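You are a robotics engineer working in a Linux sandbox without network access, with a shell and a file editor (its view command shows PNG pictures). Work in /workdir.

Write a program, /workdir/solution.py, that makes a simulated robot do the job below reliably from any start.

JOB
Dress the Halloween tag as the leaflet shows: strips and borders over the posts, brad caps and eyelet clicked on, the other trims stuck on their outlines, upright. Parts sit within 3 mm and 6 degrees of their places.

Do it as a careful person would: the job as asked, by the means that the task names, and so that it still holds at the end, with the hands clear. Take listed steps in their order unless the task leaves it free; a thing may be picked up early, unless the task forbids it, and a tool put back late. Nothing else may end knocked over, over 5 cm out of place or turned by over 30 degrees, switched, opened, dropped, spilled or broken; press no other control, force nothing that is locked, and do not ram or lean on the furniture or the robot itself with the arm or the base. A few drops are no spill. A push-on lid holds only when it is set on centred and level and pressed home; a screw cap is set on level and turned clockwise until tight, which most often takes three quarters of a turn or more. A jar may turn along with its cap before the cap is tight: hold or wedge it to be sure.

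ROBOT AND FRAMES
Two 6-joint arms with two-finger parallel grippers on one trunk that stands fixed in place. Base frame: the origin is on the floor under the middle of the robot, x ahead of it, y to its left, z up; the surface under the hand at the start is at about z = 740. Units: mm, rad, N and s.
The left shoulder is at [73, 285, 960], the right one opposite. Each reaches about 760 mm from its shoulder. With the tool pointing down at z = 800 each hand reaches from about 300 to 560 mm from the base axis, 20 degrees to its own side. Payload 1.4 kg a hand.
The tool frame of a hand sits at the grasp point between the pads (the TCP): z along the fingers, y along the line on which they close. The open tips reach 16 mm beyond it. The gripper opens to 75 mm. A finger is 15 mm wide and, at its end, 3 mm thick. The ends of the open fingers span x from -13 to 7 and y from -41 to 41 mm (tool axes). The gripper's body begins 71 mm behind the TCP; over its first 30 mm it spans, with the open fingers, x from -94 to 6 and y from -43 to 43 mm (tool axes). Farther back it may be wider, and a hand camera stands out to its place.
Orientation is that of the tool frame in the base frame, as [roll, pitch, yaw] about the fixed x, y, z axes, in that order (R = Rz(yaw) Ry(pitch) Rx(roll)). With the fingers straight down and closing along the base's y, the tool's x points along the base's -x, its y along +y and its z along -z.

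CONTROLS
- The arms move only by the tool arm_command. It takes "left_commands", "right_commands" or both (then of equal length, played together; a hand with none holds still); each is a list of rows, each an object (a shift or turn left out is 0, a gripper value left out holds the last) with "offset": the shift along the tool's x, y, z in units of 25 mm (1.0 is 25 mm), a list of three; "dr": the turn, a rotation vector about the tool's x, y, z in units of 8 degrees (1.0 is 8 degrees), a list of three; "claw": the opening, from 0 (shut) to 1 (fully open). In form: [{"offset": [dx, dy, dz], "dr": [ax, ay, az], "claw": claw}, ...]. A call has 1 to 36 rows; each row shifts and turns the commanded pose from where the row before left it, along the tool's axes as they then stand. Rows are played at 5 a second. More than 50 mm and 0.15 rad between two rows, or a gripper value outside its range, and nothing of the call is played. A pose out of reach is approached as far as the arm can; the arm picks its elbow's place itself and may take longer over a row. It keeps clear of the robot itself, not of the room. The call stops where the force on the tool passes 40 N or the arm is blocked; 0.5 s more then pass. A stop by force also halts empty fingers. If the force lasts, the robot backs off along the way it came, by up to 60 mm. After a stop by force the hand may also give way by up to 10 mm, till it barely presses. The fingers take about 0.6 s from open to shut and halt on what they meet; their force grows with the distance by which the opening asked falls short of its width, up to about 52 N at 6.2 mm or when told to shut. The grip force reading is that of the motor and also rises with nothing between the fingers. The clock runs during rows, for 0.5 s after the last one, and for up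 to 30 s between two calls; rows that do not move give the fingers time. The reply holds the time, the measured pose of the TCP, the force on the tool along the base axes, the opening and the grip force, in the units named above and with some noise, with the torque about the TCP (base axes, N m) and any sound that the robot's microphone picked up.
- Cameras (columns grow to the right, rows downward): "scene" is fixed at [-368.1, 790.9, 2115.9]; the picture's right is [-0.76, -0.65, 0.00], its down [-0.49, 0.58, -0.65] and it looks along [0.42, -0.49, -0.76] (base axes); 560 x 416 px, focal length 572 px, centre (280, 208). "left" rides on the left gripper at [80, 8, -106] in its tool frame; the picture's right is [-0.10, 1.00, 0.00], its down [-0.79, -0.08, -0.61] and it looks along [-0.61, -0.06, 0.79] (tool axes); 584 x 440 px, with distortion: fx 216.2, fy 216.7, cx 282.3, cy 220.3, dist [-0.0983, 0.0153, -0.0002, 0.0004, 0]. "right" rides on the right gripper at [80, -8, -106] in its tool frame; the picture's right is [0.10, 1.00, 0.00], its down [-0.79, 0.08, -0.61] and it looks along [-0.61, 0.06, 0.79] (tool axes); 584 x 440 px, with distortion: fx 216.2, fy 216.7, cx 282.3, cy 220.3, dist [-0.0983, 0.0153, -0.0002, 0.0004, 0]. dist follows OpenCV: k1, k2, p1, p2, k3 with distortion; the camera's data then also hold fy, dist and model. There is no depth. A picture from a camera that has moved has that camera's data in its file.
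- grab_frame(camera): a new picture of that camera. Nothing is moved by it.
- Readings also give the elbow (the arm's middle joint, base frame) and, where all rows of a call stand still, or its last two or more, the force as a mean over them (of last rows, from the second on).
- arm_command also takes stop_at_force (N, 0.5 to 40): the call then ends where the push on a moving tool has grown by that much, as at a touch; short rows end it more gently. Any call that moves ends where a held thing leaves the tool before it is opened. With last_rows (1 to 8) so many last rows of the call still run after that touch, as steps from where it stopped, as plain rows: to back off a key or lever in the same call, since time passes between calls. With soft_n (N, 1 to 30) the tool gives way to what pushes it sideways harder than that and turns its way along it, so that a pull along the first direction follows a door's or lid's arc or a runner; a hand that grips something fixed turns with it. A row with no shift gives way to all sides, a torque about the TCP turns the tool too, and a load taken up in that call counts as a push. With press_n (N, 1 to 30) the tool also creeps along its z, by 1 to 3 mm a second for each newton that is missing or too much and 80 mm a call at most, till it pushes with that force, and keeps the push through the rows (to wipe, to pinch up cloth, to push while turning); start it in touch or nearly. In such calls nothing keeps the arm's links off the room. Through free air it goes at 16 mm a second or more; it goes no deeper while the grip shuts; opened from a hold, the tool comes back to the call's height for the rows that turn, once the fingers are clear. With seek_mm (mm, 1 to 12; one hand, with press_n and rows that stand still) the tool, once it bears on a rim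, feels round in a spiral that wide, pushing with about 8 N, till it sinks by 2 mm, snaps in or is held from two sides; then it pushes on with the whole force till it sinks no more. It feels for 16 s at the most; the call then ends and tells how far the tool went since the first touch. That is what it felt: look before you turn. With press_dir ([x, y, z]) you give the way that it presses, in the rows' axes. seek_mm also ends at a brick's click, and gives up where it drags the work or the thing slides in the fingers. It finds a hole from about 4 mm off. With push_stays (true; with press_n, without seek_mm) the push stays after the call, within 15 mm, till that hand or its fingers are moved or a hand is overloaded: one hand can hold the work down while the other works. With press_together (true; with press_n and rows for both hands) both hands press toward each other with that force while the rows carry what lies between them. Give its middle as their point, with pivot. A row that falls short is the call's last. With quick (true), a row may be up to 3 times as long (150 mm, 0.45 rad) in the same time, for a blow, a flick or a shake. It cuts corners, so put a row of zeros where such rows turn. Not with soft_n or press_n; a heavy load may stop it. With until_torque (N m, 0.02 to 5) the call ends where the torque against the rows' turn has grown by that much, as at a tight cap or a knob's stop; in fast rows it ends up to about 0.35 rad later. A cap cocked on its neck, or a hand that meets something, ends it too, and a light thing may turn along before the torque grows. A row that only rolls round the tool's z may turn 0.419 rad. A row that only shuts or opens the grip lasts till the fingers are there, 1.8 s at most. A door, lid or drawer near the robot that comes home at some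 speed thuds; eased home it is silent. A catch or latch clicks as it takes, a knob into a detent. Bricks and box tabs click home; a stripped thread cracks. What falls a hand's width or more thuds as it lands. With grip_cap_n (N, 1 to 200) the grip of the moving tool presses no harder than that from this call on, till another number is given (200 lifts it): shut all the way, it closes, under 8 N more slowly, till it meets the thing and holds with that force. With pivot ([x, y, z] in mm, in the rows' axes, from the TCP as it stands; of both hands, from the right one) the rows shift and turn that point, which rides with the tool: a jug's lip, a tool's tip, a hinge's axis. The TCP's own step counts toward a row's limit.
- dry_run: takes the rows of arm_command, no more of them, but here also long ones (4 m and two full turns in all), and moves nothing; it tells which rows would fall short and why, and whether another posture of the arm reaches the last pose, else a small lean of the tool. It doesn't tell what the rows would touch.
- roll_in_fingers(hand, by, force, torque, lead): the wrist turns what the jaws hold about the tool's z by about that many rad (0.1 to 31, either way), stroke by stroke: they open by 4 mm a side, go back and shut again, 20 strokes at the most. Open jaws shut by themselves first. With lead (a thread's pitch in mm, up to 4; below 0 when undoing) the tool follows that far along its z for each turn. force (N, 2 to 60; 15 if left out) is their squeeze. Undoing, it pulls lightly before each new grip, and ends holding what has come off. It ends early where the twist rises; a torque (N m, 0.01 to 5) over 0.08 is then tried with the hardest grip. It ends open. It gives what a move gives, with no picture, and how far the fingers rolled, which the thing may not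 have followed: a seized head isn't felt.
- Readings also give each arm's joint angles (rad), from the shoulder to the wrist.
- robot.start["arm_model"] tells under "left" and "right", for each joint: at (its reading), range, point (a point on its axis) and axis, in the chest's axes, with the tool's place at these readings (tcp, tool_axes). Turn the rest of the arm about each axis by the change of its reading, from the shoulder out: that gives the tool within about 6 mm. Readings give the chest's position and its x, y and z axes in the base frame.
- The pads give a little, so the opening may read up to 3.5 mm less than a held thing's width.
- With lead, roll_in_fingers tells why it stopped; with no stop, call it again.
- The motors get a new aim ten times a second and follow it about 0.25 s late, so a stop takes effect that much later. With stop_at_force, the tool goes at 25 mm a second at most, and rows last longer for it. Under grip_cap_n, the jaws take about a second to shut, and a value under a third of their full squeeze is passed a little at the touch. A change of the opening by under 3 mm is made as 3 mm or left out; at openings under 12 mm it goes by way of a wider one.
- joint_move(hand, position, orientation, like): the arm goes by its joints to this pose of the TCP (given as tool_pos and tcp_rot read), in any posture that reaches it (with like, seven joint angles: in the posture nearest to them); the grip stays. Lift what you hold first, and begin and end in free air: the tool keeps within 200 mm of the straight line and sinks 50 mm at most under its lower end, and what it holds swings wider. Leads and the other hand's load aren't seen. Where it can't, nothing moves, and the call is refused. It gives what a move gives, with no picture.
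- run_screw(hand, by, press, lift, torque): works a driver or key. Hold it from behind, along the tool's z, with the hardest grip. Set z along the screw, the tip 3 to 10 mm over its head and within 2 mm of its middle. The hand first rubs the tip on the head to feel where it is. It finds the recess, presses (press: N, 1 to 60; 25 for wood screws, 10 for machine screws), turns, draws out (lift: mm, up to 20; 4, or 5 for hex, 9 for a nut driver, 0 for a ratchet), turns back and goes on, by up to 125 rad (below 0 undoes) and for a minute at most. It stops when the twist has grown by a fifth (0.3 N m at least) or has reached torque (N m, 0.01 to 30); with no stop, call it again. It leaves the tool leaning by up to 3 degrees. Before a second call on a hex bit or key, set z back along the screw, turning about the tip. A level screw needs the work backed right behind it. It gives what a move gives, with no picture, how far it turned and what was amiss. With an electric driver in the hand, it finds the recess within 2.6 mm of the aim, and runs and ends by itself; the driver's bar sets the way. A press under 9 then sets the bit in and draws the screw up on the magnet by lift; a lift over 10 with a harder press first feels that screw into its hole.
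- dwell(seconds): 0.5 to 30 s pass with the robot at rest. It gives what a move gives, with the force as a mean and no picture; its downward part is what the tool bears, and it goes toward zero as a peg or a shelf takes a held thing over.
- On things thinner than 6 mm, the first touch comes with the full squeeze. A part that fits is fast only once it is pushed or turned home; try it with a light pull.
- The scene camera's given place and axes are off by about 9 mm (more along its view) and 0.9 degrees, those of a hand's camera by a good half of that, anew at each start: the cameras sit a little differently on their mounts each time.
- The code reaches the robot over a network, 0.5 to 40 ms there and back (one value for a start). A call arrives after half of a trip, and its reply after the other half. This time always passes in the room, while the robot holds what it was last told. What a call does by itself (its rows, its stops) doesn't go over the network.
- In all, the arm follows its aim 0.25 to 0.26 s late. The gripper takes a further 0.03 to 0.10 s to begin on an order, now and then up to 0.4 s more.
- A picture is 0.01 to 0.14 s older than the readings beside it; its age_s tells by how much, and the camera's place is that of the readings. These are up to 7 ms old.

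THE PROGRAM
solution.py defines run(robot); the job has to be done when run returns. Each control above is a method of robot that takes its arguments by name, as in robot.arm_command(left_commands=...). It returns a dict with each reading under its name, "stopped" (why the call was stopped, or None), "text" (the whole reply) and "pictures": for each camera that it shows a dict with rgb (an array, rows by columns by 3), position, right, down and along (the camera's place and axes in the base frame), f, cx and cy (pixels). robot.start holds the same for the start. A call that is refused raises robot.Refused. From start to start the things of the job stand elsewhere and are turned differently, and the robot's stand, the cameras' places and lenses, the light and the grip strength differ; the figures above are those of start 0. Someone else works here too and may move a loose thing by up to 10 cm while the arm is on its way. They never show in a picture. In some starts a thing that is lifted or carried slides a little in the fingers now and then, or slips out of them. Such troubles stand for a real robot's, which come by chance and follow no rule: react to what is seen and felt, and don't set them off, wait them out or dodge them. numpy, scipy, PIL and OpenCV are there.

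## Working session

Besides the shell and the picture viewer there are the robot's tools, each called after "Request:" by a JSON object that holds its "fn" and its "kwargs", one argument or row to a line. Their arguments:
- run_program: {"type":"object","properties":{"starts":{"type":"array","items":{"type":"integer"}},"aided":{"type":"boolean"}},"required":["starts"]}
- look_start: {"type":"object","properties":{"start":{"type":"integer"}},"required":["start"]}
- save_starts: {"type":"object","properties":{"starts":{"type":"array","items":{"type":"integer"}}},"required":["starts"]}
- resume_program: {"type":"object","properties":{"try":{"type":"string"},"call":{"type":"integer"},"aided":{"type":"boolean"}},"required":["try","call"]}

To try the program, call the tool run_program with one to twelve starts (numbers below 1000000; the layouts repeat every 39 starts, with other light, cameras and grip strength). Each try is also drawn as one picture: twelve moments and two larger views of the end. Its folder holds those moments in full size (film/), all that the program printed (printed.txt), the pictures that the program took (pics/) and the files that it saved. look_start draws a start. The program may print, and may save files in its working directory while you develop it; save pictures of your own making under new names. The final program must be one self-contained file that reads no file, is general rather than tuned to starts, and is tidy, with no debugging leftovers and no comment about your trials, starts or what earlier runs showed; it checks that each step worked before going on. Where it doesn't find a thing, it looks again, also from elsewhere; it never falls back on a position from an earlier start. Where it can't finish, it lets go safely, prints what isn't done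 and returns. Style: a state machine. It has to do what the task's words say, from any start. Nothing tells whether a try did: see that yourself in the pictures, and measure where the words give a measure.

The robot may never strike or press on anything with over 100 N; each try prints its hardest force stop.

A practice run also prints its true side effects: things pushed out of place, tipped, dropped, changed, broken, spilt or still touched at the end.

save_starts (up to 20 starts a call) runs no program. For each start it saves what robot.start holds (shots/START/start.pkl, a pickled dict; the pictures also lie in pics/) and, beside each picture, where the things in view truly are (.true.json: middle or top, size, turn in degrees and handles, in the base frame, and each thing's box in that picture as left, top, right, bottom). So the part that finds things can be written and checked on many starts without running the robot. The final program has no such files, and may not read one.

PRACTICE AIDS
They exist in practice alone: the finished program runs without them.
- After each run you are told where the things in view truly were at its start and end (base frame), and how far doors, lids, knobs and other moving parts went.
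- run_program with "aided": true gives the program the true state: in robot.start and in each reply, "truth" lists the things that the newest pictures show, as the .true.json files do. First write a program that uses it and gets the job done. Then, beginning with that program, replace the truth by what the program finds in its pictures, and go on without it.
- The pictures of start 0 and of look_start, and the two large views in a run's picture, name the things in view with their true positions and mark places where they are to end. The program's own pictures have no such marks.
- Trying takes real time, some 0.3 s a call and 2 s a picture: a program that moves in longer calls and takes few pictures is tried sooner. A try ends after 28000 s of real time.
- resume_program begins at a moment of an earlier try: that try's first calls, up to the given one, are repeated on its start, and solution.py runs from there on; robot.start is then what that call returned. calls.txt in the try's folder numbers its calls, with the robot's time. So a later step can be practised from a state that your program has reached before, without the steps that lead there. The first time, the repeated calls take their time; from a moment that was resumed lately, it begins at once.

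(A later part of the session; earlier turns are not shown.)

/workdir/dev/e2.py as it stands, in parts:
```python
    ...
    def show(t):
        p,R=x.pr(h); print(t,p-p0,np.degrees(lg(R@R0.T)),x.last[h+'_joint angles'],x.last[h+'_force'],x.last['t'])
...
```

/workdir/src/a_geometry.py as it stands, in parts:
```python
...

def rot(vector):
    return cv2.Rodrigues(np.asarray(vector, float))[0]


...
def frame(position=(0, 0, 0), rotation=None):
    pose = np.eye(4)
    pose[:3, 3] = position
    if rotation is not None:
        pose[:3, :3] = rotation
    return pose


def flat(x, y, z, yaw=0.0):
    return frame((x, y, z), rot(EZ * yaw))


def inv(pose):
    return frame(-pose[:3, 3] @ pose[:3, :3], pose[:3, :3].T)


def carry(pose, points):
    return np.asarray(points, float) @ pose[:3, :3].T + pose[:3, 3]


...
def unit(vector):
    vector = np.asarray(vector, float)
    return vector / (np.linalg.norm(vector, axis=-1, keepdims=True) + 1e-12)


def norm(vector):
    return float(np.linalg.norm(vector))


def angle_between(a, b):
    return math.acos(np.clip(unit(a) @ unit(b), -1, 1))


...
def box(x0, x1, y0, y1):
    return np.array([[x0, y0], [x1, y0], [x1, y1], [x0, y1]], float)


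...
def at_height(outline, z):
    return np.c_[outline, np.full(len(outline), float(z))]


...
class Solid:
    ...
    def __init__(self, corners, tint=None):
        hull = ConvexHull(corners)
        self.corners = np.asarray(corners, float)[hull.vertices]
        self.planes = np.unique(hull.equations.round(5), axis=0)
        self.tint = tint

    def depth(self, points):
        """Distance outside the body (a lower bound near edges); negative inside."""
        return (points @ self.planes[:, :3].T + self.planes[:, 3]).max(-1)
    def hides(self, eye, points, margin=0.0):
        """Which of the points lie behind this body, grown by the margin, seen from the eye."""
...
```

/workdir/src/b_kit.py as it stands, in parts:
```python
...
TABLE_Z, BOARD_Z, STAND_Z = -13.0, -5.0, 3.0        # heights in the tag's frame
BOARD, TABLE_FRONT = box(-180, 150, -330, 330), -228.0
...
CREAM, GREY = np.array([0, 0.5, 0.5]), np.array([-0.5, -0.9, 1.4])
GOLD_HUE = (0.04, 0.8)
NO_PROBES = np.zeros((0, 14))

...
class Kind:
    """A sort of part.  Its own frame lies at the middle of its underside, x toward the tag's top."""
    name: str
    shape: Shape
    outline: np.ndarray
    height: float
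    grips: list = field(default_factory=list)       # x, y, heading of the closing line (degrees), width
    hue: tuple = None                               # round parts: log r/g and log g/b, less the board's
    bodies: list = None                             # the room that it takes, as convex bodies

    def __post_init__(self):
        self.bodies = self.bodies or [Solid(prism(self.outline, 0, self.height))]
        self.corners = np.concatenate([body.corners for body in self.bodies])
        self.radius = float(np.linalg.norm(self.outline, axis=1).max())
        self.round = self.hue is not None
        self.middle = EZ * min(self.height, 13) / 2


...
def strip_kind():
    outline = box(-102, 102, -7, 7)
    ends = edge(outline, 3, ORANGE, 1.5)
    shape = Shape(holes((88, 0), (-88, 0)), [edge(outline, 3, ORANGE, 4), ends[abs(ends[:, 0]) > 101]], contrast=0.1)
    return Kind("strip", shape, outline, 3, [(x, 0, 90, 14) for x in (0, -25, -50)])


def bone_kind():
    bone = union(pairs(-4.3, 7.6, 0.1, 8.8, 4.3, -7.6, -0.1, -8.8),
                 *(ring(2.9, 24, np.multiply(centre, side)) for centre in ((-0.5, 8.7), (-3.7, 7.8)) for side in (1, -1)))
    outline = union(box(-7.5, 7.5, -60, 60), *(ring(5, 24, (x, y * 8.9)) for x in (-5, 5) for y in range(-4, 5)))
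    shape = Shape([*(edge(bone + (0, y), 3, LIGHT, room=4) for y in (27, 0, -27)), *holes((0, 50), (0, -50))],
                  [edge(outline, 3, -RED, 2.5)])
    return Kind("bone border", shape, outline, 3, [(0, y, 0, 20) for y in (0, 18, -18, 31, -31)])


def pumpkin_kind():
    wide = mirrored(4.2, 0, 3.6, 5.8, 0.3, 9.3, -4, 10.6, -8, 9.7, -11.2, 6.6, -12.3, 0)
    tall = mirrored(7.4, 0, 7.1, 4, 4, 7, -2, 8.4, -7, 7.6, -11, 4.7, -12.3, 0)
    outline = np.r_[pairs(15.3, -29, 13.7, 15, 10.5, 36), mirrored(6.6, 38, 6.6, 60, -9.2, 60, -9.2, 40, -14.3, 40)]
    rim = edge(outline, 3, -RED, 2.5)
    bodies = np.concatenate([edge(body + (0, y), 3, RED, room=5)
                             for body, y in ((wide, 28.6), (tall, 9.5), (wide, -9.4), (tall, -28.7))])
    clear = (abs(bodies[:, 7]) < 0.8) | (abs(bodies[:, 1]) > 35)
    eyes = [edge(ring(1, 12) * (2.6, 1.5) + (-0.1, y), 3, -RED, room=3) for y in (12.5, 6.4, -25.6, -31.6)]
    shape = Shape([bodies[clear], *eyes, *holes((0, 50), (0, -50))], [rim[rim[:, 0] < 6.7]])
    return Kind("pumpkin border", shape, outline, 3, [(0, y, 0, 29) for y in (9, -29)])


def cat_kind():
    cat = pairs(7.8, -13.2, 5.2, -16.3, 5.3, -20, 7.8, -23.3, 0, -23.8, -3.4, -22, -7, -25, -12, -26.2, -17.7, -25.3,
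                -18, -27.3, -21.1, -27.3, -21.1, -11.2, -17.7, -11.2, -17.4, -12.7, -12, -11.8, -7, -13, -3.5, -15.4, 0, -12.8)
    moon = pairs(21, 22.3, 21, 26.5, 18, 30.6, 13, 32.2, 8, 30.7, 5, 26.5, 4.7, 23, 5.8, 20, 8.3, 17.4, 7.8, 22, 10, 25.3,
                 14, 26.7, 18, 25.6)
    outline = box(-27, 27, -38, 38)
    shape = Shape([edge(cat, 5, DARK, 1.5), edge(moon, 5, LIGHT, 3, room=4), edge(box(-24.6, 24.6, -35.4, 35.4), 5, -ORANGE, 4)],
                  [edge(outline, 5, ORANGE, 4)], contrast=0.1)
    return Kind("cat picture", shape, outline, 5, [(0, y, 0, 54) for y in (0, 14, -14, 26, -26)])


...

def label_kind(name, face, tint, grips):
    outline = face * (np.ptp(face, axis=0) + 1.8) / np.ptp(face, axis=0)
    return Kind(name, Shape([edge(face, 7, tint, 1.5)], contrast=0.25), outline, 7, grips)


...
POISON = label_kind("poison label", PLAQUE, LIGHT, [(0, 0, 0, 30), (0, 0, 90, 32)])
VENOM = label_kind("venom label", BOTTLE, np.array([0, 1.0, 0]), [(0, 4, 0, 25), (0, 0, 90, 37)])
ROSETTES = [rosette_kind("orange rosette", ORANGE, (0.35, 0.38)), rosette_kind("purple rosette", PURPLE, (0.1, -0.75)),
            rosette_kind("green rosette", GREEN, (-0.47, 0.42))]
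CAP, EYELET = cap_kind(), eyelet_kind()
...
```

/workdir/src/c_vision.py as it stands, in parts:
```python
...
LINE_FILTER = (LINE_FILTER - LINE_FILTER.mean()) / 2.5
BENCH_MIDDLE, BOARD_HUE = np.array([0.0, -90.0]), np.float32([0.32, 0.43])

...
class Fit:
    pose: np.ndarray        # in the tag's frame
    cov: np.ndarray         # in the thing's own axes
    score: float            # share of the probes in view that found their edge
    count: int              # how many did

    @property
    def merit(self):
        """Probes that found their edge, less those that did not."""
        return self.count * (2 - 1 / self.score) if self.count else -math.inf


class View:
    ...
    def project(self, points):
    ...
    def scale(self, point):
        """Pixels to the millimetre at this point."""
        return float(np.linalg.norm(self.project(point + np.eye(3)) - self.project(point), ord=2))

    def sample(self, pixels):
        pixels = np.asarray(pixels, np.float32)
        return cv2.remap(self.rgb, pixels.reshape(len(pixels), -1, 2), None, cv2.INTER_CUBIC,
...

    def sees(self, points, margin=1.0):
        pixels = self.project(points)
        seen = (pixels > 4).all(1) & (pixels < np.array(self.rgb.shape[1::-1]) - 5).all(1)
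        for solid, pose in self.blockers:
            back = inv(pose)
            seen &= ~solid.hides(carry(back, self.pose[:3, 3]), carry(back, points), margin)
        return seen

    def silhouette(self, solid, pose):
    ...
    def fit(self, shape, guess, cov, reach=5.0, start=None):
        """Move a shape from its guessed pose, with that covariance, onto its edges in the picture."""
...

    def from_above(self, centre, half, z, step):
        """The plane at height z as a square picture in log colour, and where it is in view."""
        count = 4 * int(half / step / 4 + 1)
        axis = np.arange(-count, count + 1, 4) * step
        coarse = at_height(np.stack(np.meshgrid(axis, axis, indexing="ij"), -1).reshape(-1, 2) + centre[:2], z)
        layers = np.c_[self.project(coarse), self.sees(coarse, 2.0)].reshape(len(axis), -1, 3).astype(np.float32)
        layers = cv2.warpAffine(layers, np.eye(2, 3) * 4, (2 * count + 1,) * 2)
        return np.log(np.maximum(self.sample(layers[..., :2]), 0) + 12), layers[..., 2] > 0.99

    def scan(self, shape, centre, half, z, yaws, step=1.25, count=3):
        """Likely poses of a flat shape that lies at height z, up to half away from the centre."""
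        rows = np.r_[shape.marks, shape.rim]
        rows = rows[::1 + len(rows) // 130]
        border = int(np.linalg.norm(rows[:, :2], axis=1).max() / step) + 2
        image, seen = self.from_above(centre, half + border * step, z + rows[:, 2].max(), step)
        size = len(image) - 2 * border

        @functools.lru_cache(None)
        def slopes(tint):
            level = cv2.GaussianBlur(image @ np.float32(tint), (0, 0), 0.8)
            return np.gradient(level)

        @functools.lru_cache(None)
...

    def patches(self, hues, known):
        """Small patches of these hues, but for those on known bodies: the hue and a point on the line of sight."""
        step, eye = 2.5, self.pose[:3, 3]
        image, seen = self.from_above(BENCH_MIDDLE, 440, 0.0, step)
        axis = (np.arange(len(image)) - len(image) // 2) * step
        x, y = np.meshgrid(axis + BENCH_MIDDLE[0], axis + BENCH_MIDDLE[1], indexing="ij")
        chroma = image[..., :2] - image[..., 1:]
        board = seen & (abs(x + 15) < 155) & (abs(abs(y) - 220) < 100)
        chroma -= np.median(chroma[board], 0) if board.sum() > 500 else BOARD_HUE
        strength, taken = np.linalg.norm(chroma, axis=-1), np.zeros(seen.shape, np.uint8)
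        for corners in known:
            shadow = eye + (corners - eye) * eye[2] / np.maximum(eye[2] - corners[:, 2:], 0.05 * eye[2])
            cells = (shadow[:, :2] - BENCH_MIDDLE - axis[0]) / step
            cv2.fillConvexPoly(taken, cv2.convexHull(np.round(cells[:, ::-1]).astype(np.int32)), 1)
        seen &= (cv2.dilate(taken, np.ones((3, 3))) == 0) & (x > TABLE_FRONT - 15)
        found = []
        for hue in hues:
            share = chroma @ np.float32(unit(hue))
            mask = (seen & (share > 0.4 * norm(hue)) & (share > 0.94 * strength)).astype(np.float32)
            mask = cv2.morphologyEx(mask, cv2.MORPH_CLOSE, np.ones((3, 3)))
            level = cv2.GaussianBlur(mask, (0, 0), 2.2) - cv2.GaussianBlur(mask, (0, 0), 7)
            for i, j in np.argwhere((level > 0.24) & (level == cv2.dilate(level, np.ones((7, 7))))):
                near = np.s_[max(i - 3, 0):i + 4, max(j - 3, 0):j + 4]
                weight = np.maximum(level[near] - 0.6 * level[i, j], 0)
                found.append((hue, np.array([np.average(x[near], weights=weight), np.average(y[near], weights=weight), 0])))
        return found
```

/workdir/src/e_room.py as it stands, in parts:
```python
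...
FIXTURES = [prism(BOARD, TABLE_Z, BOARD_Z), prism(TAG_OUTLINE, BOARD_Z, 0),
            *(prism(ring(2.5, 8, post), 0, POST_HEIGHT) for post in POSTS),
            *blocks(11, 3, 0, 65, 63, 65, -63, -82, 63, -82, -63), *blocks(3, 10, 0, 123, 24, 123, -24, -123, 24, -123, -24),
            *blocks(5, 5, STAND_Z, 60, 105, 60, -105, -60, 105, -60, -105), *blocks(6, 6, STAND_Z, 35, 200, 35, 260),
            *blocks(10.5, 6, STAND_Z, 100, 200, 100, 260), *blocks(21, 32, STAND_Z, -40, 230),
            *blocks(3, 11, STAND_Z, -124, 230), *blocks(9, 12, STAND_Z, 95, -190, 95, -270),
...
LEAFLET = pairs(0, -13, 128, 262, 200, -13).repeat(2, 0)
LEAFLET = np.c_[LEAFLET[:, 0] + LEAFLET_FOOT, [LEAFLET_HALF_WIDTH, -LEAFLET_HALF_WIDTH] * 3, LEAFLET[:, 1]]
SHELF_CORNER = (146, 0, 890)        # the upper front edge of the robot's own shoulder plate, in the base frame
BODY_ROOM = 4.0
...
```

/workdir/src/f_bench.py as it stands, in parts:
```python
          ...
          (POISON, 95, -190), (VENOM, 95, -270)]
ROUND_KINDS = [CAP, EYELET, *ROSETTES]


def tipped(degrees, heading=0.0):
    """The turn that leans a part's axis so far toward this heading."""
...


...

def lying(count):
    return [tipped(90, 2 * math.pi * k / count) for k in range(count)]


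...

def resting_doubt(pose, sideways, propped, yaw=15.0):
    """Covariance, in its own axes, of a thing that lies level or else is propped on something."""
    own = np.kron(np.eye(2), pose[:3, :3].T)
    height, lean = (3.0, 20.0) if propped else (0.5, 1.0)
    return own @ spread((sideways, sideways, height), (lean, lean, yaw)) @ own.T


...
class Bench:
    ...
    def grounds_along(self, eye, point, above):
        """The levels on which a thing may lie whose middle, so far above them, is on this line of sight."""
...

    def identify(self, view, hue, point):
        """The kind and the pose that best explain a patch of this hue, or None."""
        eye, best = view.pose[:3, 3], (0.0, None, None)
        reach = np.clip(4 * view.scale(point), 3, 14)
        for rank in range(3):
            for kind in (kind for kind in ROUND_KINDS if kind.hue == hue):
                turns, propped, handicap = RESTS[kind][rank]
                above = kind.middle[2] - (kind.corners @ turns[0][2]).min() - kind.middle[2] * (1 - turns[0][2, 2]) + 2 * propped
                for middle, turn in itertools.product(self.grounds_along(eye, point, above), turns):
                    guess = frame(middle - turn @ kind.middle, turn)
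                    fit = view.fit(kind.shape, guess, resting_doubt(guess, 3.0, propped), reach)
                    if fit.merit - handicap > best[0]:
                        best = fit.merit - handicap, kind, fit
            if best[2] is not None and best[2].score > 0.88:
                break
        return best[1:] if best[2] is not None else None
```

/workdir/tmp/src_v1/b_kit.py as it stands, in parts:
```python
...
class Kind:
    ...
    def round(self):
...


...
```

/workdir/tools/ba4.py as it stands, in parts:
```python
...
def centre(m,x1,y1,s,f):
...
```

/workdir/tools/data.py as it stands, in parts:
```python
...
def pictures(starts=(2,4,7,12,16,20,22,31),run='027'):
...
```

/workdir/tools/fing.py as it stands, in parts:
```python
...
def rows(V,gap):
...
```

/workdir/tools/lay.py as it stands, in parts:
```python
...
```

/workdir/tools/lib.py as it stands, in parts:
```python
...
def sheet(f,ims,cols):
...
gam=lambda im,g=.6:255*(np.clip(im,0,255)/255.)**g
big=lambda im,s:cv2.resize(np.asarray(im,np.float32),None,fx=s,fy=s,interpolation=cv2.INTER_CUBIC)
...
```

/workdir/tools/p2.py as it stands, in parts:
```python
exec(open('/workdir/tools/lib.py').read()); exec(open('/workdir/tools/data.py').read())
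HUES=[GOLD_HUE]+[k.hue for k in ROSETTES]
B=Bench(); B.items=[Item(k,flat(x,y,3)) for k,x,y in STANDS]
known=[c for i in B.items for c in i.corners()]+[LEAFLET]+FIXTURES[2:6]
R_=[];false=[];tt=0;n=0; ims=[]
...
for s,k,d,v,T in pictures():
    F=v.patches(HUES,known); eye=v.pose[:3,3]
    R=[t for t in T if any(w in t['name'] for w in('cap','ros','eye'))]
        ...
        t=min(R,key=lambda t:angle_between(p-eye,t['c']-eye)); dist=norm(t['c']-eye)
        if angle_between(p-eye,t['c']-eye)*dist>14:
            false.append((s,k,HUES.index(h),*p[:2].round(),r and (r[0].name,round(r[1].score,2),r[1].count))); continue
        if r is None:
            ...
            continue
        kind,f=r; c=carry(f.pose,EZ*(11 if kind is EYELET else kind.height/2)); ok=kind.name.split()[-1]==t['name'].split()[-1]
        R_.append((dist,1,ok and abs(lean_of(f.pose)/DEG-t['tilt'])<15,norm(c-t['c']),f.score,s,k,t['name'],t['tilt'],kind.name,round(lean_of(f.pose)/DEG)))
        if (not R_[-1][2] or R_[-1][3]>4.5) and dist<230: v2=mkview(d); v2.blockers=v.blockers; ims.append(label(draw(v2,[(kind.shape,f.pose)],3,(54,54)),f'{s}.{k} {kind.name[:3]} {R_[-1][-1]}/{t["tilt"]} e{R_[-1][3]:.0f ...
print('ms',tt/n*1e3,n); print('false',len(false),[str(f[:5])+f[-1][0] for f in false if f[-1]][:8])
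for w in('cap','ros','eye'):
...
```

View /workdir/tmp/a.png

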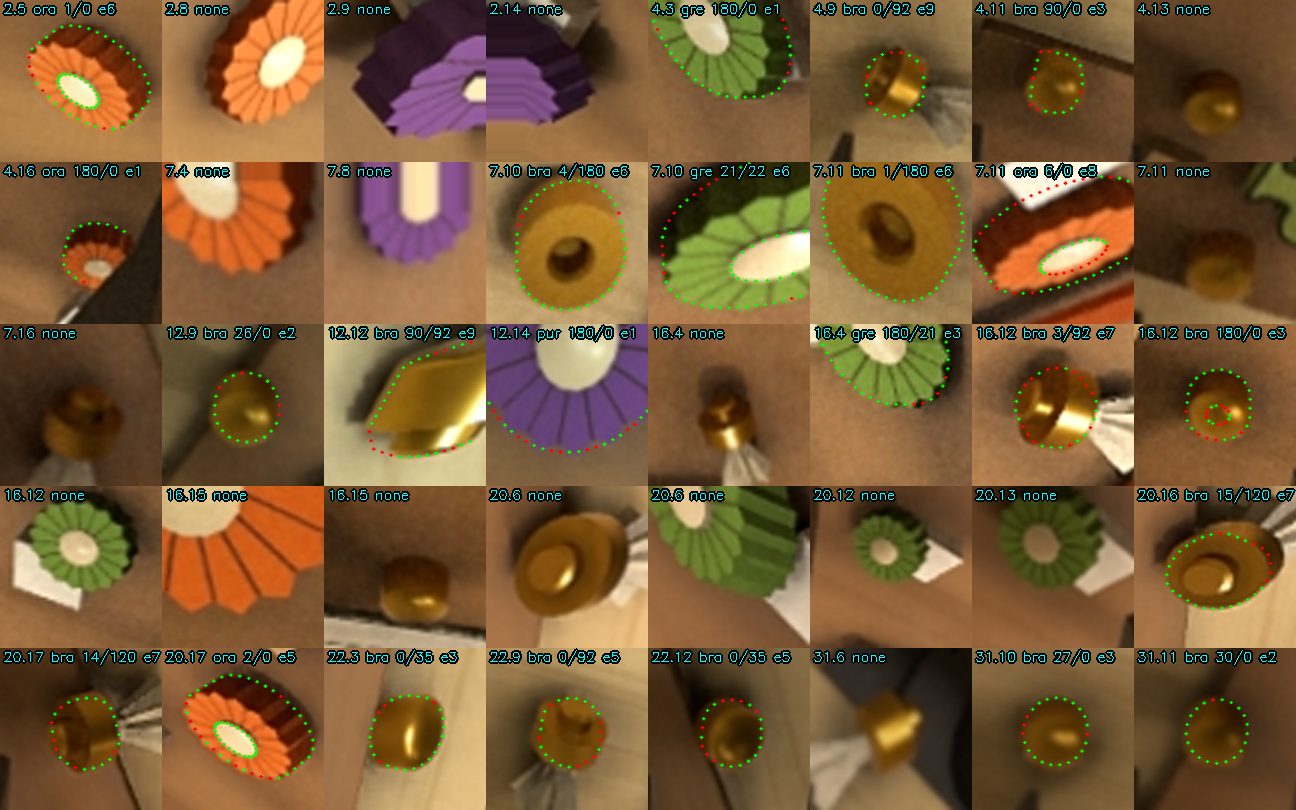

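```bash
cd /workdir; python3 - <<'E'
p='src/a_geometry.py'; s=open(p).read()
s=s.replace('''        self.tint = tint
''','''        self.tint = tint
        self.centre = (self.corners.min(0) + self.corners.max(0)) / 2
        self.radius = np.linalg.norm(self.corners - self.centre, axis=1).max()
''')
open(p,'w').write(s)

p='src/b_kit.py'; s=open(p).read()
s=s.replace("GOLD_HUE = (0.04, 0.8)\n","")
s=s.replace("NO_PROBES = np","""# Hues: log r/g and log g/b, less those of the board.
GOLD_HUE, ORANGE_HUE, PURPLE_HUE, GREEN_HUE = HUES = (0.04, 0.8), (0.35, 0.38), (0.1, -0.75), (-0.47, 0.42)
NO_PROBES = np""")
s=s.replace("# round parts: log r/g and log g/b, less the board's","# its strongest colour").replace("self.round = self.hue is not None","self.round = not self.grips")
s=s.replace("for x in (0, -25, -50)])","for x in (0, -25, 25, -50, 50)], ORANGE_HUE)").replace("for y in (0, 18, -18, 31, -31)])","for y in (0, 18, -18, 31, -31)], PURPLE_HUE)")
s=s.replace("for y in (9, -29)])","for y in (9, -29)], ORANGE_HUE)").replace("for y in (0, 14, -14, 26, -26)])","for y in (0, 14, -14, 26, -26)], ORANGE_HUE)")
s=s.replace("def label_kind(name, face, tint, grips):","def label_kind(name, face, tint, grips, hue=None):").replace("outline, 7, grips)","outline, 7, grips, hue)").replace("(0, 0, 90, 37)])","(0, 0, 90, 37)], GREEN_HUE)")
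s=s.replace("(0.35, 0.38)), rosette","ORANGE_HUE), rosette").replace("PURPLE, (0.1, -0.75))","PURPLE, PURPLE_HUE)").replace("GREEN, (-0.47, 0.42))","GREEN, GREEN_HUE)")
open(p,'w').write(s)

p='src/c_vision.py'; s=open(p).read()
s=s.replace('''        for solid, pose in self.blockers:
            back = inv(pose)
            seen &= ~solid.hides(carry(back, self.pose[:3, 3]), carry(back, points), margin)
        return seen
''','''        eye = self.pose[:3, 3]
        rays = unit(points - eye)
        for solid, pose in self.blockers:
            toward = carry(pose, solid.centre) - eye
            near = seen & ((rays @ toward) ** 2 > toward @ toward - (solid.radius + 2 * margin) ** 2)
            if near.any():
                back = inv(pose)
                seen[near] = ~solid.hides(carry(back, eye), carry(back, points[near]), margin)
        return seen
''')
a=s.index("    def from_above"); b=s.index("    def scan")
s=s[:a]+'''    def section(self, plane, half, step):
        """A square of the x-y plane of this pose as a picture in log colour, and where it is in view."""
        count = 4 * int(half / step / 4 + 1)
        axis = np.arange(-count, count + 1, 4) * step
        coarse = carry(plane, at_height(np.stack(np.meshgrid(axis, axis, indexing="ij"), -1).reshape(-1, 2), 0))
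        layers = np.c_[self.project(coarse), self.sees(coarse, 2.0)].reshape(len(axis), -1, 3).astype(np.float32)
        layers = cv2.warpAffine(layers, np.eye(2, 3) * 4, (2 * count + 1,) * 2)
        return np.log(np.maximum(self.sample(layers[..., :2]), 0) + 12), layers[..., 2] > 0.99

    def shadow(self, plane, size, step, bodies):
        """The cells of such a section in which these bodies show."""
        mask, back = np.zeros((size, size), np.uint8), inv(plane)
        eye = carry(back, self.pose[:3, 3])
        for corners in bodies:
            corners = carry(back, corners)
            cells = (eye + (corners - eye) / np.maximum(1 - corners[:, 2:] / eye[2], 0.05))[:, :2] / step + size // 2
            cv2.fillConvexPoly(mask, cv2.convexHull(np.round(cells[:, ::-1] * 8).astype(np.int32)), 1, shift=3)
        return mask

'''+s[b:]
s=s.replace("self.from_above(centre, half + border * step, z + rows[:, 2].max(), step)","self.section(flat(*centre[:2], z + rows[:, 2].max()), half + border * step, step)")
s=s[:s.index("    def patches")]+'''    @functools.cached_property
    def board_hue(self):
        points = BOARD_SPOTS[self.sees(BOARD_SPOTS, 3.0)]
        return np.median(-np.diff(np.log(self.sample(self.project(points)) + 12)), 0) if len(points) > 20 else BOARD_HUE

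    def likeness(self, image, hue):
        """How far each cell of a section has this hue, from -1 to 1."""
        chroma, along = -np.diff(image) - self.board_hue, unit(hue) / norm(hue)
        return np.float32(np.clip((chroma @ along - 1.3 * abs(chroma @ (along[::-1] * (1, -1))) - 0.22) / 0.15, -1, 1))

    def patches(self, known):
        """Small patches of each hue, off the bodies known to have it: the hue and a point on the line of sight."""
        plane, step, found = flat(0, -90, 0), 2.5, []
        image, seen = self.section(plane, 440, step)
        for hue, bodies in known.items():
            free = cv2.dilate(self.shadow(plane, len(image), step, bodies), np.ones((3, 3))) == 0
            mask = cv2.morphologyEx(np.float32(seen & free & (self.likeness(image, hue) > 0.3)), cv2.MORPH_CLOSE, DISC)
            level = cv2.GaussianBlur(mask, (0, 0), 2.4) - cv2.GaussianBlur(mask, (0, 0), 8)
            for cell in np.argwhere((level > 0.22) & (level == cv2.dilate(level, np.ones((7, 7))))):
                found.append((hue, carry(plane, (*(cell - len(image) // 2) * step, 0))))
        return found


class Portrait:
    """A square of a picture, faced straight on, that is compared with how round parts would look there."""

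    STEP, PLAY = 0.8, 9

    def __init__(self, view, point, hue, pale_bodies):
        toward = unit(view.pose[:3, 3] - point)
        across = unit(np.cross(view.pose[:3, 1], toward))
        self.view, self.plane = view, frame(point, np.array([across, np.cross(toward, across), toward]).T)
        image, seen = view.section(self.plane, 31, self.STEP)
        image, self.size = cv2.GaussianBlur(image, (0, 0), 0.7), len(image)
        own, light = view.likeness(image, hue), image.mean(2)
        middle = np.s_[self.size // 2 - 10:self.size // 2 + 11]
        self.share_seen = seen[middle, middle].mean()
        usual = np.median(light[middle, middle][own[middle, middle] > -0.5]) if own[middle, middle].max() > 0 else 0
        grey = np.clip((view.board_hue[1] - image[..., 1] + image[..., 2] - 0.15) / 0.08, -1, 1)
        grey[view.shadow(self.plane, self.size, self.STEP, pale_bodies) > 0] = 0
        if hue == GOLD_HUE:
            body, spot = cv2.morphologyEx(own, cv2.MORPH_CLOSE, DISC), 1 + 2 * np.clip((usual - light - 0.25) / 0.2, -1.5, 1)
        else:
            body, spot = own, -own
        self.evidence = np.float32(np.dstack([body, spot, 0.6 * grey]) * seen[..., None])

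    def match(self, kind, turn):
        """The share of the part that is borne out when it is turned so, and where its middle then lies."""
        size, local = self.size - 2 * self.PLAY, self.plane[:3, :3].T @ turn
        solids = sorted(kind.shape.solids, key=lambda solid: (local @ solid.centre)[2])
        layers = [(solid.corners, 2 * (solid.tint is GREY)) for solid in solids]
        spot = kind.shape.marks if local[2, 2] > 0.15 else kind.shape.beneath if local[2, 2] < -0.35 else NO_PROBES
        template = np.zeros((size, size, 3), np.uint8)
        for corners, layer in layers + [(spot[:, :3], 1)] * bool(len(spot)):
            cells = (corners - kind.middle) @ local[1::-1].T / self.STEP + size // 2
            cv2.fillConvexPoly(template, cv2.convexHull(np.round(cells * 8).astype(np.int32)), np.eye(3)[layer] * 255, cv2.LINE_AA, 3)
        template = cv2.erode(template, np.ones((2, 2))) / np.float32(255)
        scores = cv2.matchTemplate(self.evidence, template, cv2.TM_CCORR)
        cell = np.array(np.unravel_index(scores.argmax(), scores.shape))
        shift = (cell - self.PLAY + 0.5) * self.STEP
        return scores.max() * self.STEP ** 2 / (math.pi * kind.radius ** 2), carry(self.plane, (*shift, 0))
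'''
s=s.replace("BENCH_MIDDLE, BOARD_HUE = np.array([0.0, -90.0]), np.float32([0.32, 0.43])","""DISC = cv2.getStructuringElement(cv2.MORPH_ELLIPSE, (5, 5))
BOARD_HUE = np.array([0.32, 0.43])
BOARD_SPOTS = np.array([(x, y, BOARD_Z) for x in range(-170, 141, 20) for y in range(-320, 321, 20) if abs(y) > 120 or x < -130])""")
s=s.replace('''
    @property
    def merit(self):
        """Probes that found their edge, less those that did not."""
        return self.count * (2 - 1 / self.score) if self.count else -math.inf
''','')
open(p,'w').write(s)

p='src/f_bench.py'; s=open(p).read()
a=s.index("def lying(count)"); b=s.index("def resting_doubt")
s=s[:a]+'''def rests(degrees, headings=1, handicap=0.0, propped=False):
    return [(tipped(degrees, 2 * math.pi * k / headings), propped, handicap) for k in range(headings)]


# How a round part may rest: its turn, whether it is propped on something, and the handicap of that guess.
RESTS = {CAP: rests(0) + rests(180) + rests(90, 12, 0.08),
         EYELET: rests(92, 24, 0.05) + rests(120, 12, 0.2, True) + rests(65, 12, 0.2, True) + rests(0, 1, 0.2) + rests(180, 1, 0.2),
         **dict.fromkeys(ROSETTES, rests(0) + rests(27, 8, 0.05, True) + rests(180, 1, 0.1) + rests(90, 8, 0.1))}


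'''+s[b:]
s=s[:s.index("    def identify")]+'''    def identify(self, view, hue, point):
        """The round part that best explains a patch of this hue: its kind, its fit and how well it is borne out."""
        eye = view.pose[:3, 3]
        pale = PALE_FIXTURES + [corners for item in self.items if not item.kind.round for corners in item.corners()]
        portrait = Portrait(view, self.grounds_along(eye, point, 7)[0], hue, pale)
        if portrait.share_seen < 0.8:
            return None
        guesses = [(share - handicap, middle, kind, turn, propped) for kind in RESTS if kind.hue == hue
                   for turn, propped, handicap in RESTS[kind] for share, middle in [portrait.match(kind, turn)]]
        share, middle, kind, turn, propped = max(guesses, key=lambda guess: guess[0])
        above = (turn @ kind.middle)[2] - (kind.corners @ turn[2]).min()
        poses = [frame(spot - turn @ kind.middle, turn) for spot in self.grounds_along(eye, middle, above)]
        reach = np.clip(2 * view.scale(middle), 2.5, 8)
        fits = [view.fit(kind.shape, pose, resting_doubt(pose, 2.0, propped), reach) for pose in poses]
        return kind, max(fits, key=lambda fit: fit.score), share
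'''
s=s.replace("ROUND_KINDS = [CAP, EYELET, *ROSETTES]\n","PALE_FIXTURES = [corners for corners in FIXTURES if corners[:, 2].max() == STAND_Z] + [LEAFLET, FLOOR]\n")
open(p,'w').write(s)
p='src/e_room.py'; s=open(p).read()
s=s.replace("SHELF_CORNER =","FLOOR = at_height(box(-600, TABLE_FRONT, -700, 700), TABLE_Z)\nSHELF_CORNER =")
open(p,'w').write(s)

p='/workdir/tools/p2.py'; s=open(p).read()
s=s.replace("known=[c for i in B.items for c in i.corners()]+[LEAFLET]+FIXTURES[2:6]","known={h:[c for i in B.items if i.kind.hue==h for c in i.corners()]+[LEAFLET,FLOOR]+FIXTURES[2:6]*(h==GOLD_HUE) for h in HUES}").replace("v.patches(HUES,known)","v.patches(known)")
s=s.replace("if angle_between(p-eye,t['c']-eye)*dist>14:","if r is None: continue\n        if r[2]<float(sys.argv[2]): r=None\n        if angle_between(p-eye,t['c']-eye)*dist>14 or (h==GOLD_HUE)==('ros' in t['name']):").replace("kind,f=r;","kind,f,sh=r;").replace("norm(c-t['c']),f.score,","norm(c-t['c']),sh,").replace("str(f[:5])+f[-1][0]","'%d.%d h%d %d,%d '%f[:5]+str(f[-1])").replace("round(r[1].score,2),r[1].count","'%.2f %.2f'%(r[1].score,r[2])").replace("][:8])","][:12])")
open(p,'w').write(s)
E
python3 tools/p2.py 300 0.45
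```

```text
ms 65.10711916676767 715
false 230 ["2.19 h1 -100,-135 ('orange rosette', '0.24 0.49')", "4.17 h0 -45,248 ('brad cap', '0.12 0.88')", "4.22 h0 -40,245 ('brad cap', '0.18 0.50')", "7.17 h0 -48,248 ('brad cap', '0.00 0.80')", "12.16 h0 -45,248 ('brad cap', '0.00 0.64')", "16.18 h0 -48,250 ('brad cap', '0.00 0.59')", "20.19 h0 -48,248 ('brad cap', '0.06 0.86')", "22.17 h0 -48,248 ('brad cap', '0.00 0.83')", "22.18 h0 -48,245 ('brad cap', '0.00 0.48')", "31.17 h0 -48,250 ('brad cap', '0.06 0.88')"]
cap 0 170 48 found 48 right 47 err med 0.8 max 2.4 score med 1.00 min 0.69
cap 170 230 72 found 72 right 69 err med 0.5 max 2.0 score med 0.93 min 0.60
cap 230 300 83 found 77 right 69 err med 0.7 max 13.1 score med 0.90 min 0.48
cap 300 450 2 found 2 right 1 err med 0.3 max 0.3 score med 0.85 min 0.85
ros 0 170 43 found 42 right 37 err med 0.7 max 2.0 score med 0.93 min 0.83
ros 170 230 83 found 80 right 75 err med 0.7 max 9.0 score med 0.89 min 0.48
ros 230 300 83 found 81 right 79 err med 0.7 max 4.1 score med 0.87 min 0.47
eye 0 170 11 found 11 right 4 err med 1.4 max 1.7 score med 1.10 min 0.99
eye 170 230 18 found 18 right 11 err med 1.3 max 1.8 score med 0.89 min 0.62
eye 230 300 16 found 16 right 7 err med 1.4 max 2.6 score med 0.89 min 0.59
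eye 300 450 1 found 1 right 1 err med 1.3 max 1.3 score med 1.01 min 1.01
2.10:eye92>bra0 4.9:eye92>bra0 4.10:eye92>bra0 4.16:ros0>NoneNone 7.3:ros22>gre0 7.8:ros22>gre0 7.10:ros22>gre0 7.12:ros22>gre0 7.13:ros22>gre0 7.14:eye92>bra0 7.14:ros22>gre0 7.15:ros22>gre0 7.16:eye92>bra0 12.4:ros0>NoneNone 12.13:eye92>bra0 16.4:eye92>bra0 16.9:ros21>gre0 16.10:eye92>bra0 16.10:ros21>gre0 16.11:ros21>gre0 16.14:eye92>bra0 16.15:ros0>NoneNone 20.6:eye120>bra0 20.6:ros35>NoneNone 20.16:eye120>bra0 20.17:eye120>bra0 22.3:cap35>bra0 22.9:eye92>bra0 22.10:cap35>bra0 22.12:cap35>bra0 31.9:cap180>bra0 31.14:eye92>bra0
```

View /workdir/tmp/a.png

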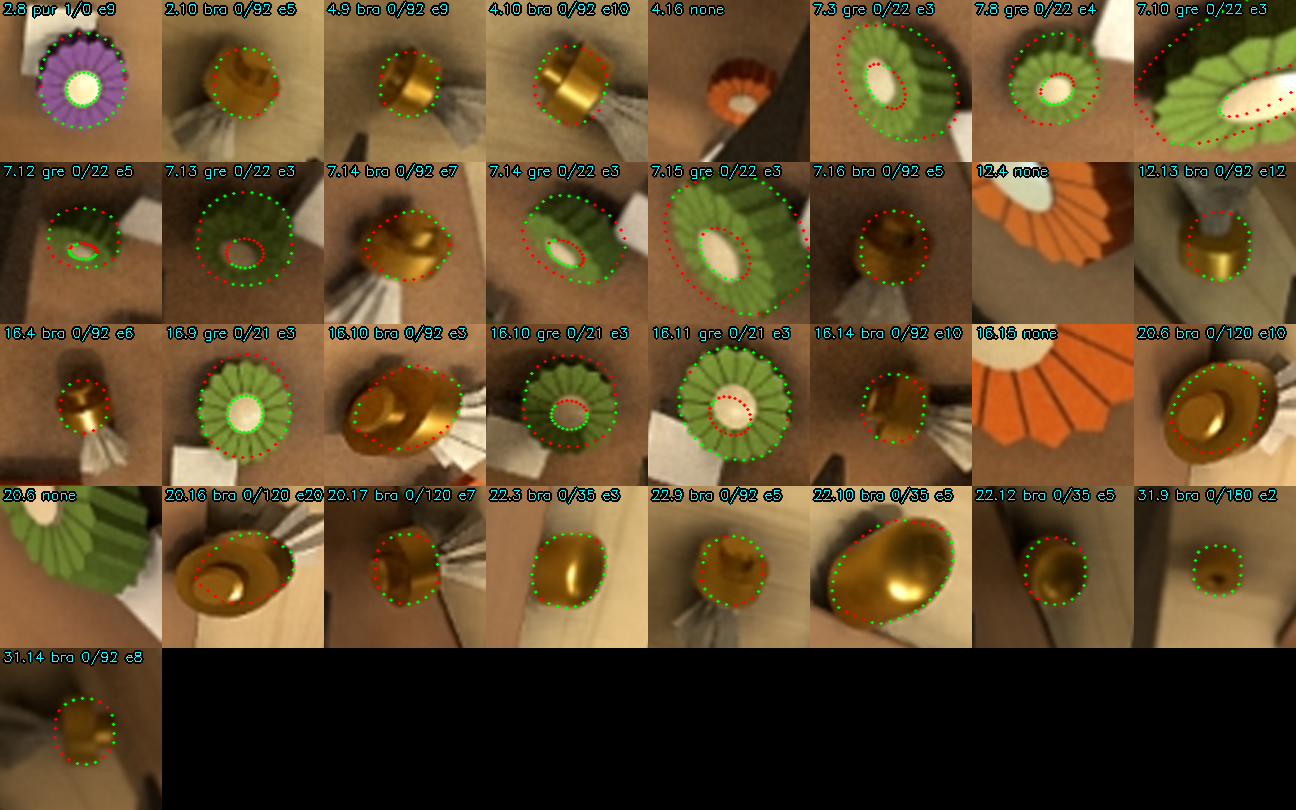

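```bash
cd /workdir; python3 - <<'E'
p='src/c_vision.py'; s=open(p).read()
s=s.replace("scores.max() * self.STEP ** 2 / (math.pi * kind.radius ** 2)","scores.max() * self.STEP ** 2 / (200 if kind.hue == GOLD_HUE else 420)")
open(p,'w').write(s)
p='src/f_bench.py'; s=open(p).read()
a=s.index("def rests("); b=s.index("def resting_doubt")
s=s[:a]+'''# How a round part may rest: its lean in degrees, the headings to try, whether it is propped on something,
# and the handicap of that guess.
RESTS = [(CAP, 0, 1, False, 0), (CAP, 180, 1, False, 0), (CAP, 90, 12, False, 0.08),
         (EYELET, 92, 24, False, 0), (EYELET, 120, 12, True, 0.12), (EYELET, 65, 12, True, 0.15),
         (EYELET, 0, 1, False, 0.2), (EYELET, 180, 1, False, 0.2),
         *((kind, *rest) for kind in ROSETTES
           for rest in ((0, 1, False, 0), (25, 8, True, 0.06), (180, 1, False, 0.12), (90, 8, False, 0.12)))]


'''+s[b:]
a=s.index("        guesses = [(share")
s=s[:a]+'''        guesses, results = [], []
        for kind, lean, count, propped, handicap in (rest for rest in RESTS if rest[0].hue == hue):
            turns = [tipped(lean, 2 * math.pi * k / count) for k in range(count)]
            share, middle, turn = max(((*portrait.match(kind, turn), turn) for turn in turns), key=first)
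            guesses.append((share - handicap, kind, middle, turn, propped))
        for merit, kind, middle, turn, propped in guesses:
            if merit > max(0.3, max(map(first, guesses)) - 0.15):
                above = (turn @ kind.middle)[2] - (kind.corners @ turn[2]).min()
                for spot in self.grounds_along(eye, middle, above):
                    guess = frame(spot - turn @ kind.middle, turn)
                    fit = view.fit(kind.shape, guess, resting_doubt(guess, 2.0, propped), np.clip(2 * view.scale(spot), 2.5, 8))
                    results.append((merit + 0.5 * fit.score, kind, fit))
        return max(results, key=first, default=None)
'''
s=s.replace("its kind, its fit and how well it is borne out","how well, its kind and its fit")
open(p,'w').write(s)
p='src/a_geometry.py'; s=open(p).read()
s=s.replace("def rot(vector):","def first(items):\n    return items[0]\n\n\ndef rot(vector):")
open(p,'w').write(s)
p='/workdir/tools/p2.py'; s=open(p).read()
s=s.replace("        if r[2]<float","        r=(r[1],r[2],r[0])\n        if r[2]<float")
open(p,'w').write(s)
E
python3 tools/p2.py 300 0.85
```

```text
ms 69.03785758918815 715
false 16 ["4.17 h0 -45,248 ('eyelet', '0.11 1.05')", "7.17 h0 -48,248 ('eyelet', '0.07 0.93')", "20.19 h0 -48,248 ('eyelet', '0.13 0.98')", "22.17 h0 -48,248 ('eyelet', '0.03 0.92')", "31.17 h0 -48,250 ('eyelet', '0.15 1.02')"]
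cap 0 170 48 found 48 right 46 err med 0.8 max 2.4 score med 1.45 min 1.01
cap 170 230 72 found 72 right 67 err med 0.5 max 2.0 score med 1.43 min 1.11
cap 230 300 81 found 79 right 73 err med 0.6 max 13.1 score med 1.38 min 0.91
cap 300 450 2 found 2 right 2 err med 1.0 max 1.6 score med 1.37 min 1.35
ros 0 170 42 found 41 right 41 err med 0.7 max 4.6 score med 1.38 min 1.18
ros 170 230 82 found 81 right 81 err med 0.7 max 9.0 score med 1.34 min 0.86
ros 230 300 83 found 81 right 80 err med 0.8 max 17.7 score med 1.29 min 0.92
eye 0 170 11 found 11 right 5 err med 1.5 max 1.7 score med 1.68 min 1.16
eye 170 230 18 found 18 right 14 err med 1.4 max 8.8 score med 1.58 min 1.23
eye 230 300 16 found 15 right 12 err med 2.1 max 14.5 score med 1.43 min 1.03
eye 300 450 1 found 1 right 1 err med 1.3 max 1.3 score med 1.74 min 1.74
2.10:eye92>bra0 2.21:cap180>bra0 4.9:eye92>bra0 4.11:cap180>bra0 7.10:ros22>NoneNone 7.16:eye92>bra90 12.9:cap0>bra90 12.13:eye92>bra0 16.4:eye92>bra90 16.14:eye92>bra0 20.6:ros35>NoneNone 20.16:eye120>eye92 20.17:eye120>bra0 22.3:cap35>bra0 22.9:eye92>bra0 22.10:cap35>bra89 22.12:cap35>bra0 31.9:cap180>bra0 31.14:eye92>bra0
```

View /workdir/tmp/a.png

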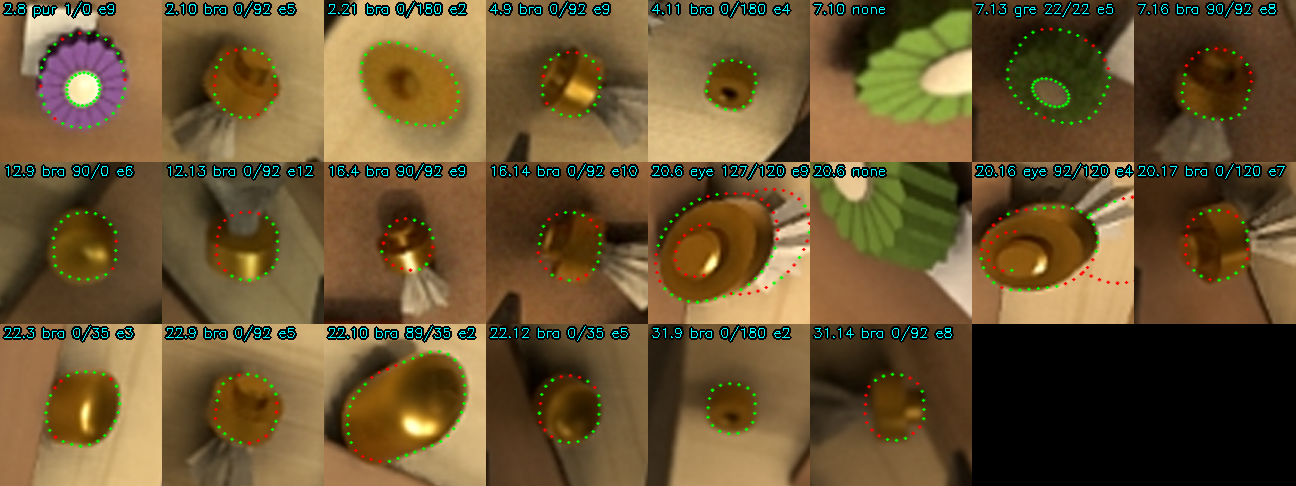

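```bash
cd /workdir; cat > tools/p3.py <<'E'
exec(open('/workdir/tools/lib.py').read()); exec(open('/workdir/tools/data.py').read())
want={(2,10):'eye',(4,9):'eye',(7,16):'eye',(12,13):'eye',(16,14):'eye',(20,17):'eye',(22,9):'eye',(31,14):'eye',(4,11):'inv',(31,9):'inv'}
cols=[]
for s,k,d,v,T in pictures():
    if (s,k) in want:
        t=[t for t in T if ('eye' in t['name'] if want[s,k]=='eye' else t['tilt']>170)][0]
        P=Portrait(v,t['c'],GOLD_HUE,PALE_FIXTURES); im,seen=v.section(P.plane,31,.8); im=cv2.GaussianBlur(im,(0,0),.7)
        ch=-np.diff(im)-v.board_hue; g=lambda x:np.repeat(x[...,None],3,2)
        cols.append(np.concatenate([big(a,1.6) for a in (gam(np.exp(im)-12),g(128+ch[...,1]*400),g(128+ch[...,0]*400),128+127*P.evidence/[1,3,.6])]))
sheet('/workdir/tmp/a.png',cols,10)
E
python3 tools/p3.py
```

```text
(no output)
```

View /workdir/tmp/a.png

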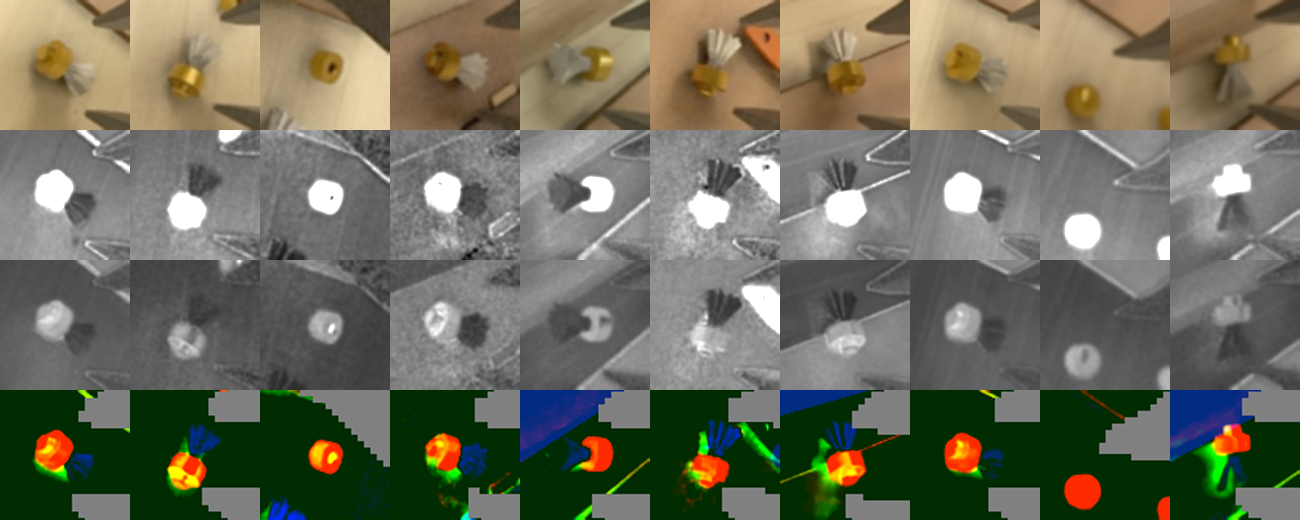

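```bash
cd /workdir; python3 - <<'E'
p='src/c_vision.py'; s=open(p).read()
a=s.index("        own, light = view.likeness"); b=s.index("        self.evidence =")
s=s[:a]+'''        middle = np.s_[self.size // 2 - 10:self.size // 2 + 11]
        self.share_seen = seen[middle, middle].mean()
        plain = seen & (view.shadow(self.plane, self.size, self.STEP, pale_bodies) == 0)
        yellow = image[..., 1] - image[..., 2]
        grey = plain * np.clip((np.percentile(yellow[plain] if plain.any() else yellow, 30) - yellow - 0.03) / 0.04, -1, 1)
        body = view.likeness(image, hue)
        spot = -body
        if hue == GOLD_HUE:
            hollow = cv2.morphologyEx(image[..., :2].mean(2), cv2.MORPH_BLACKHAT, np.ones((9, 9)))
            body, spot = cv2.morphologyEx(body, cv2.MORPH_CLOSE, DISC), 1 + 3 * np.clip((hollow - 0.2) / 0.2, -1, 1)
            spot = np.where(body > 0, spot, -2)
'''+s[b:]
open(p,'w').write(s)
E
python3 tools/p2.py 300 0.85
```

```text
ms 68.35615851662376 715
false 16 ["4.17 h0 -45,248 ('eyelet', '0.11 1.05')", "7.17 h0 -48,248 ('eyelet', '0.07 0.93')", "20.19 h0 -48,248 ('eyelet', '0.12 0.98')", "22.17 h0 -48,248 ('eyelet', '0.03 0.92')", "31.17 h0 -48,250 ('eyelet', '0.15 1.02')"]
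cap 0 170 48 found 48 right 45 err med 0.8 max 2.4 score med 1.46 min 1.01
cap 170 230 72 found 72 right 68 err med 0.5 max 2.0 score med 1.43 min 1.11
cap 230 300 81 found 79 right 73 err med 0.7 max 13.1 score med 1.38 min 0.91
cap 300 450 2 found 2 right 2 err med 1.0 max 1.6 score med 1.44 min 1.35
ros 0 170 42 found 41 right 41 err med 0.7 max 4.6 score med 1.38 min 1.18
ros 170 230 82 found 81 right 81 err med 0.7 max 9.0 score med 1.34 min 0.86
ros 230 300 83 found 81 right 80 err med 0.8 max 17.7 score med 1.29 min 0.92
eye 0 170 11 found 11 right 11 err med 1.7 max 3.4 score med 1.86 min 1.59
eye 170 230 18 found 18 right 17 err med 1.5 max 8.8 score med 1.76 min 1.38
eye 230 300 16 found 16 right 14 err med 1.9 max 18.2 score med 1.67 min 0.97
eye 300 450 1 found 1 right 1 err med 1.3 max 1.3 score med 2.00 min 2.00
2.21:cap180>bra0 7.10:ros22>NoneNone 12.9:cap0>bra90 20.6:ros35>NoneNone 20.14:cap0>eye92 20.16:eye120>eye92 22.3:cap35>bra0 22.10:cap35>bra89 22.12:cap35>bra0 31.9:cap180>bra0
```

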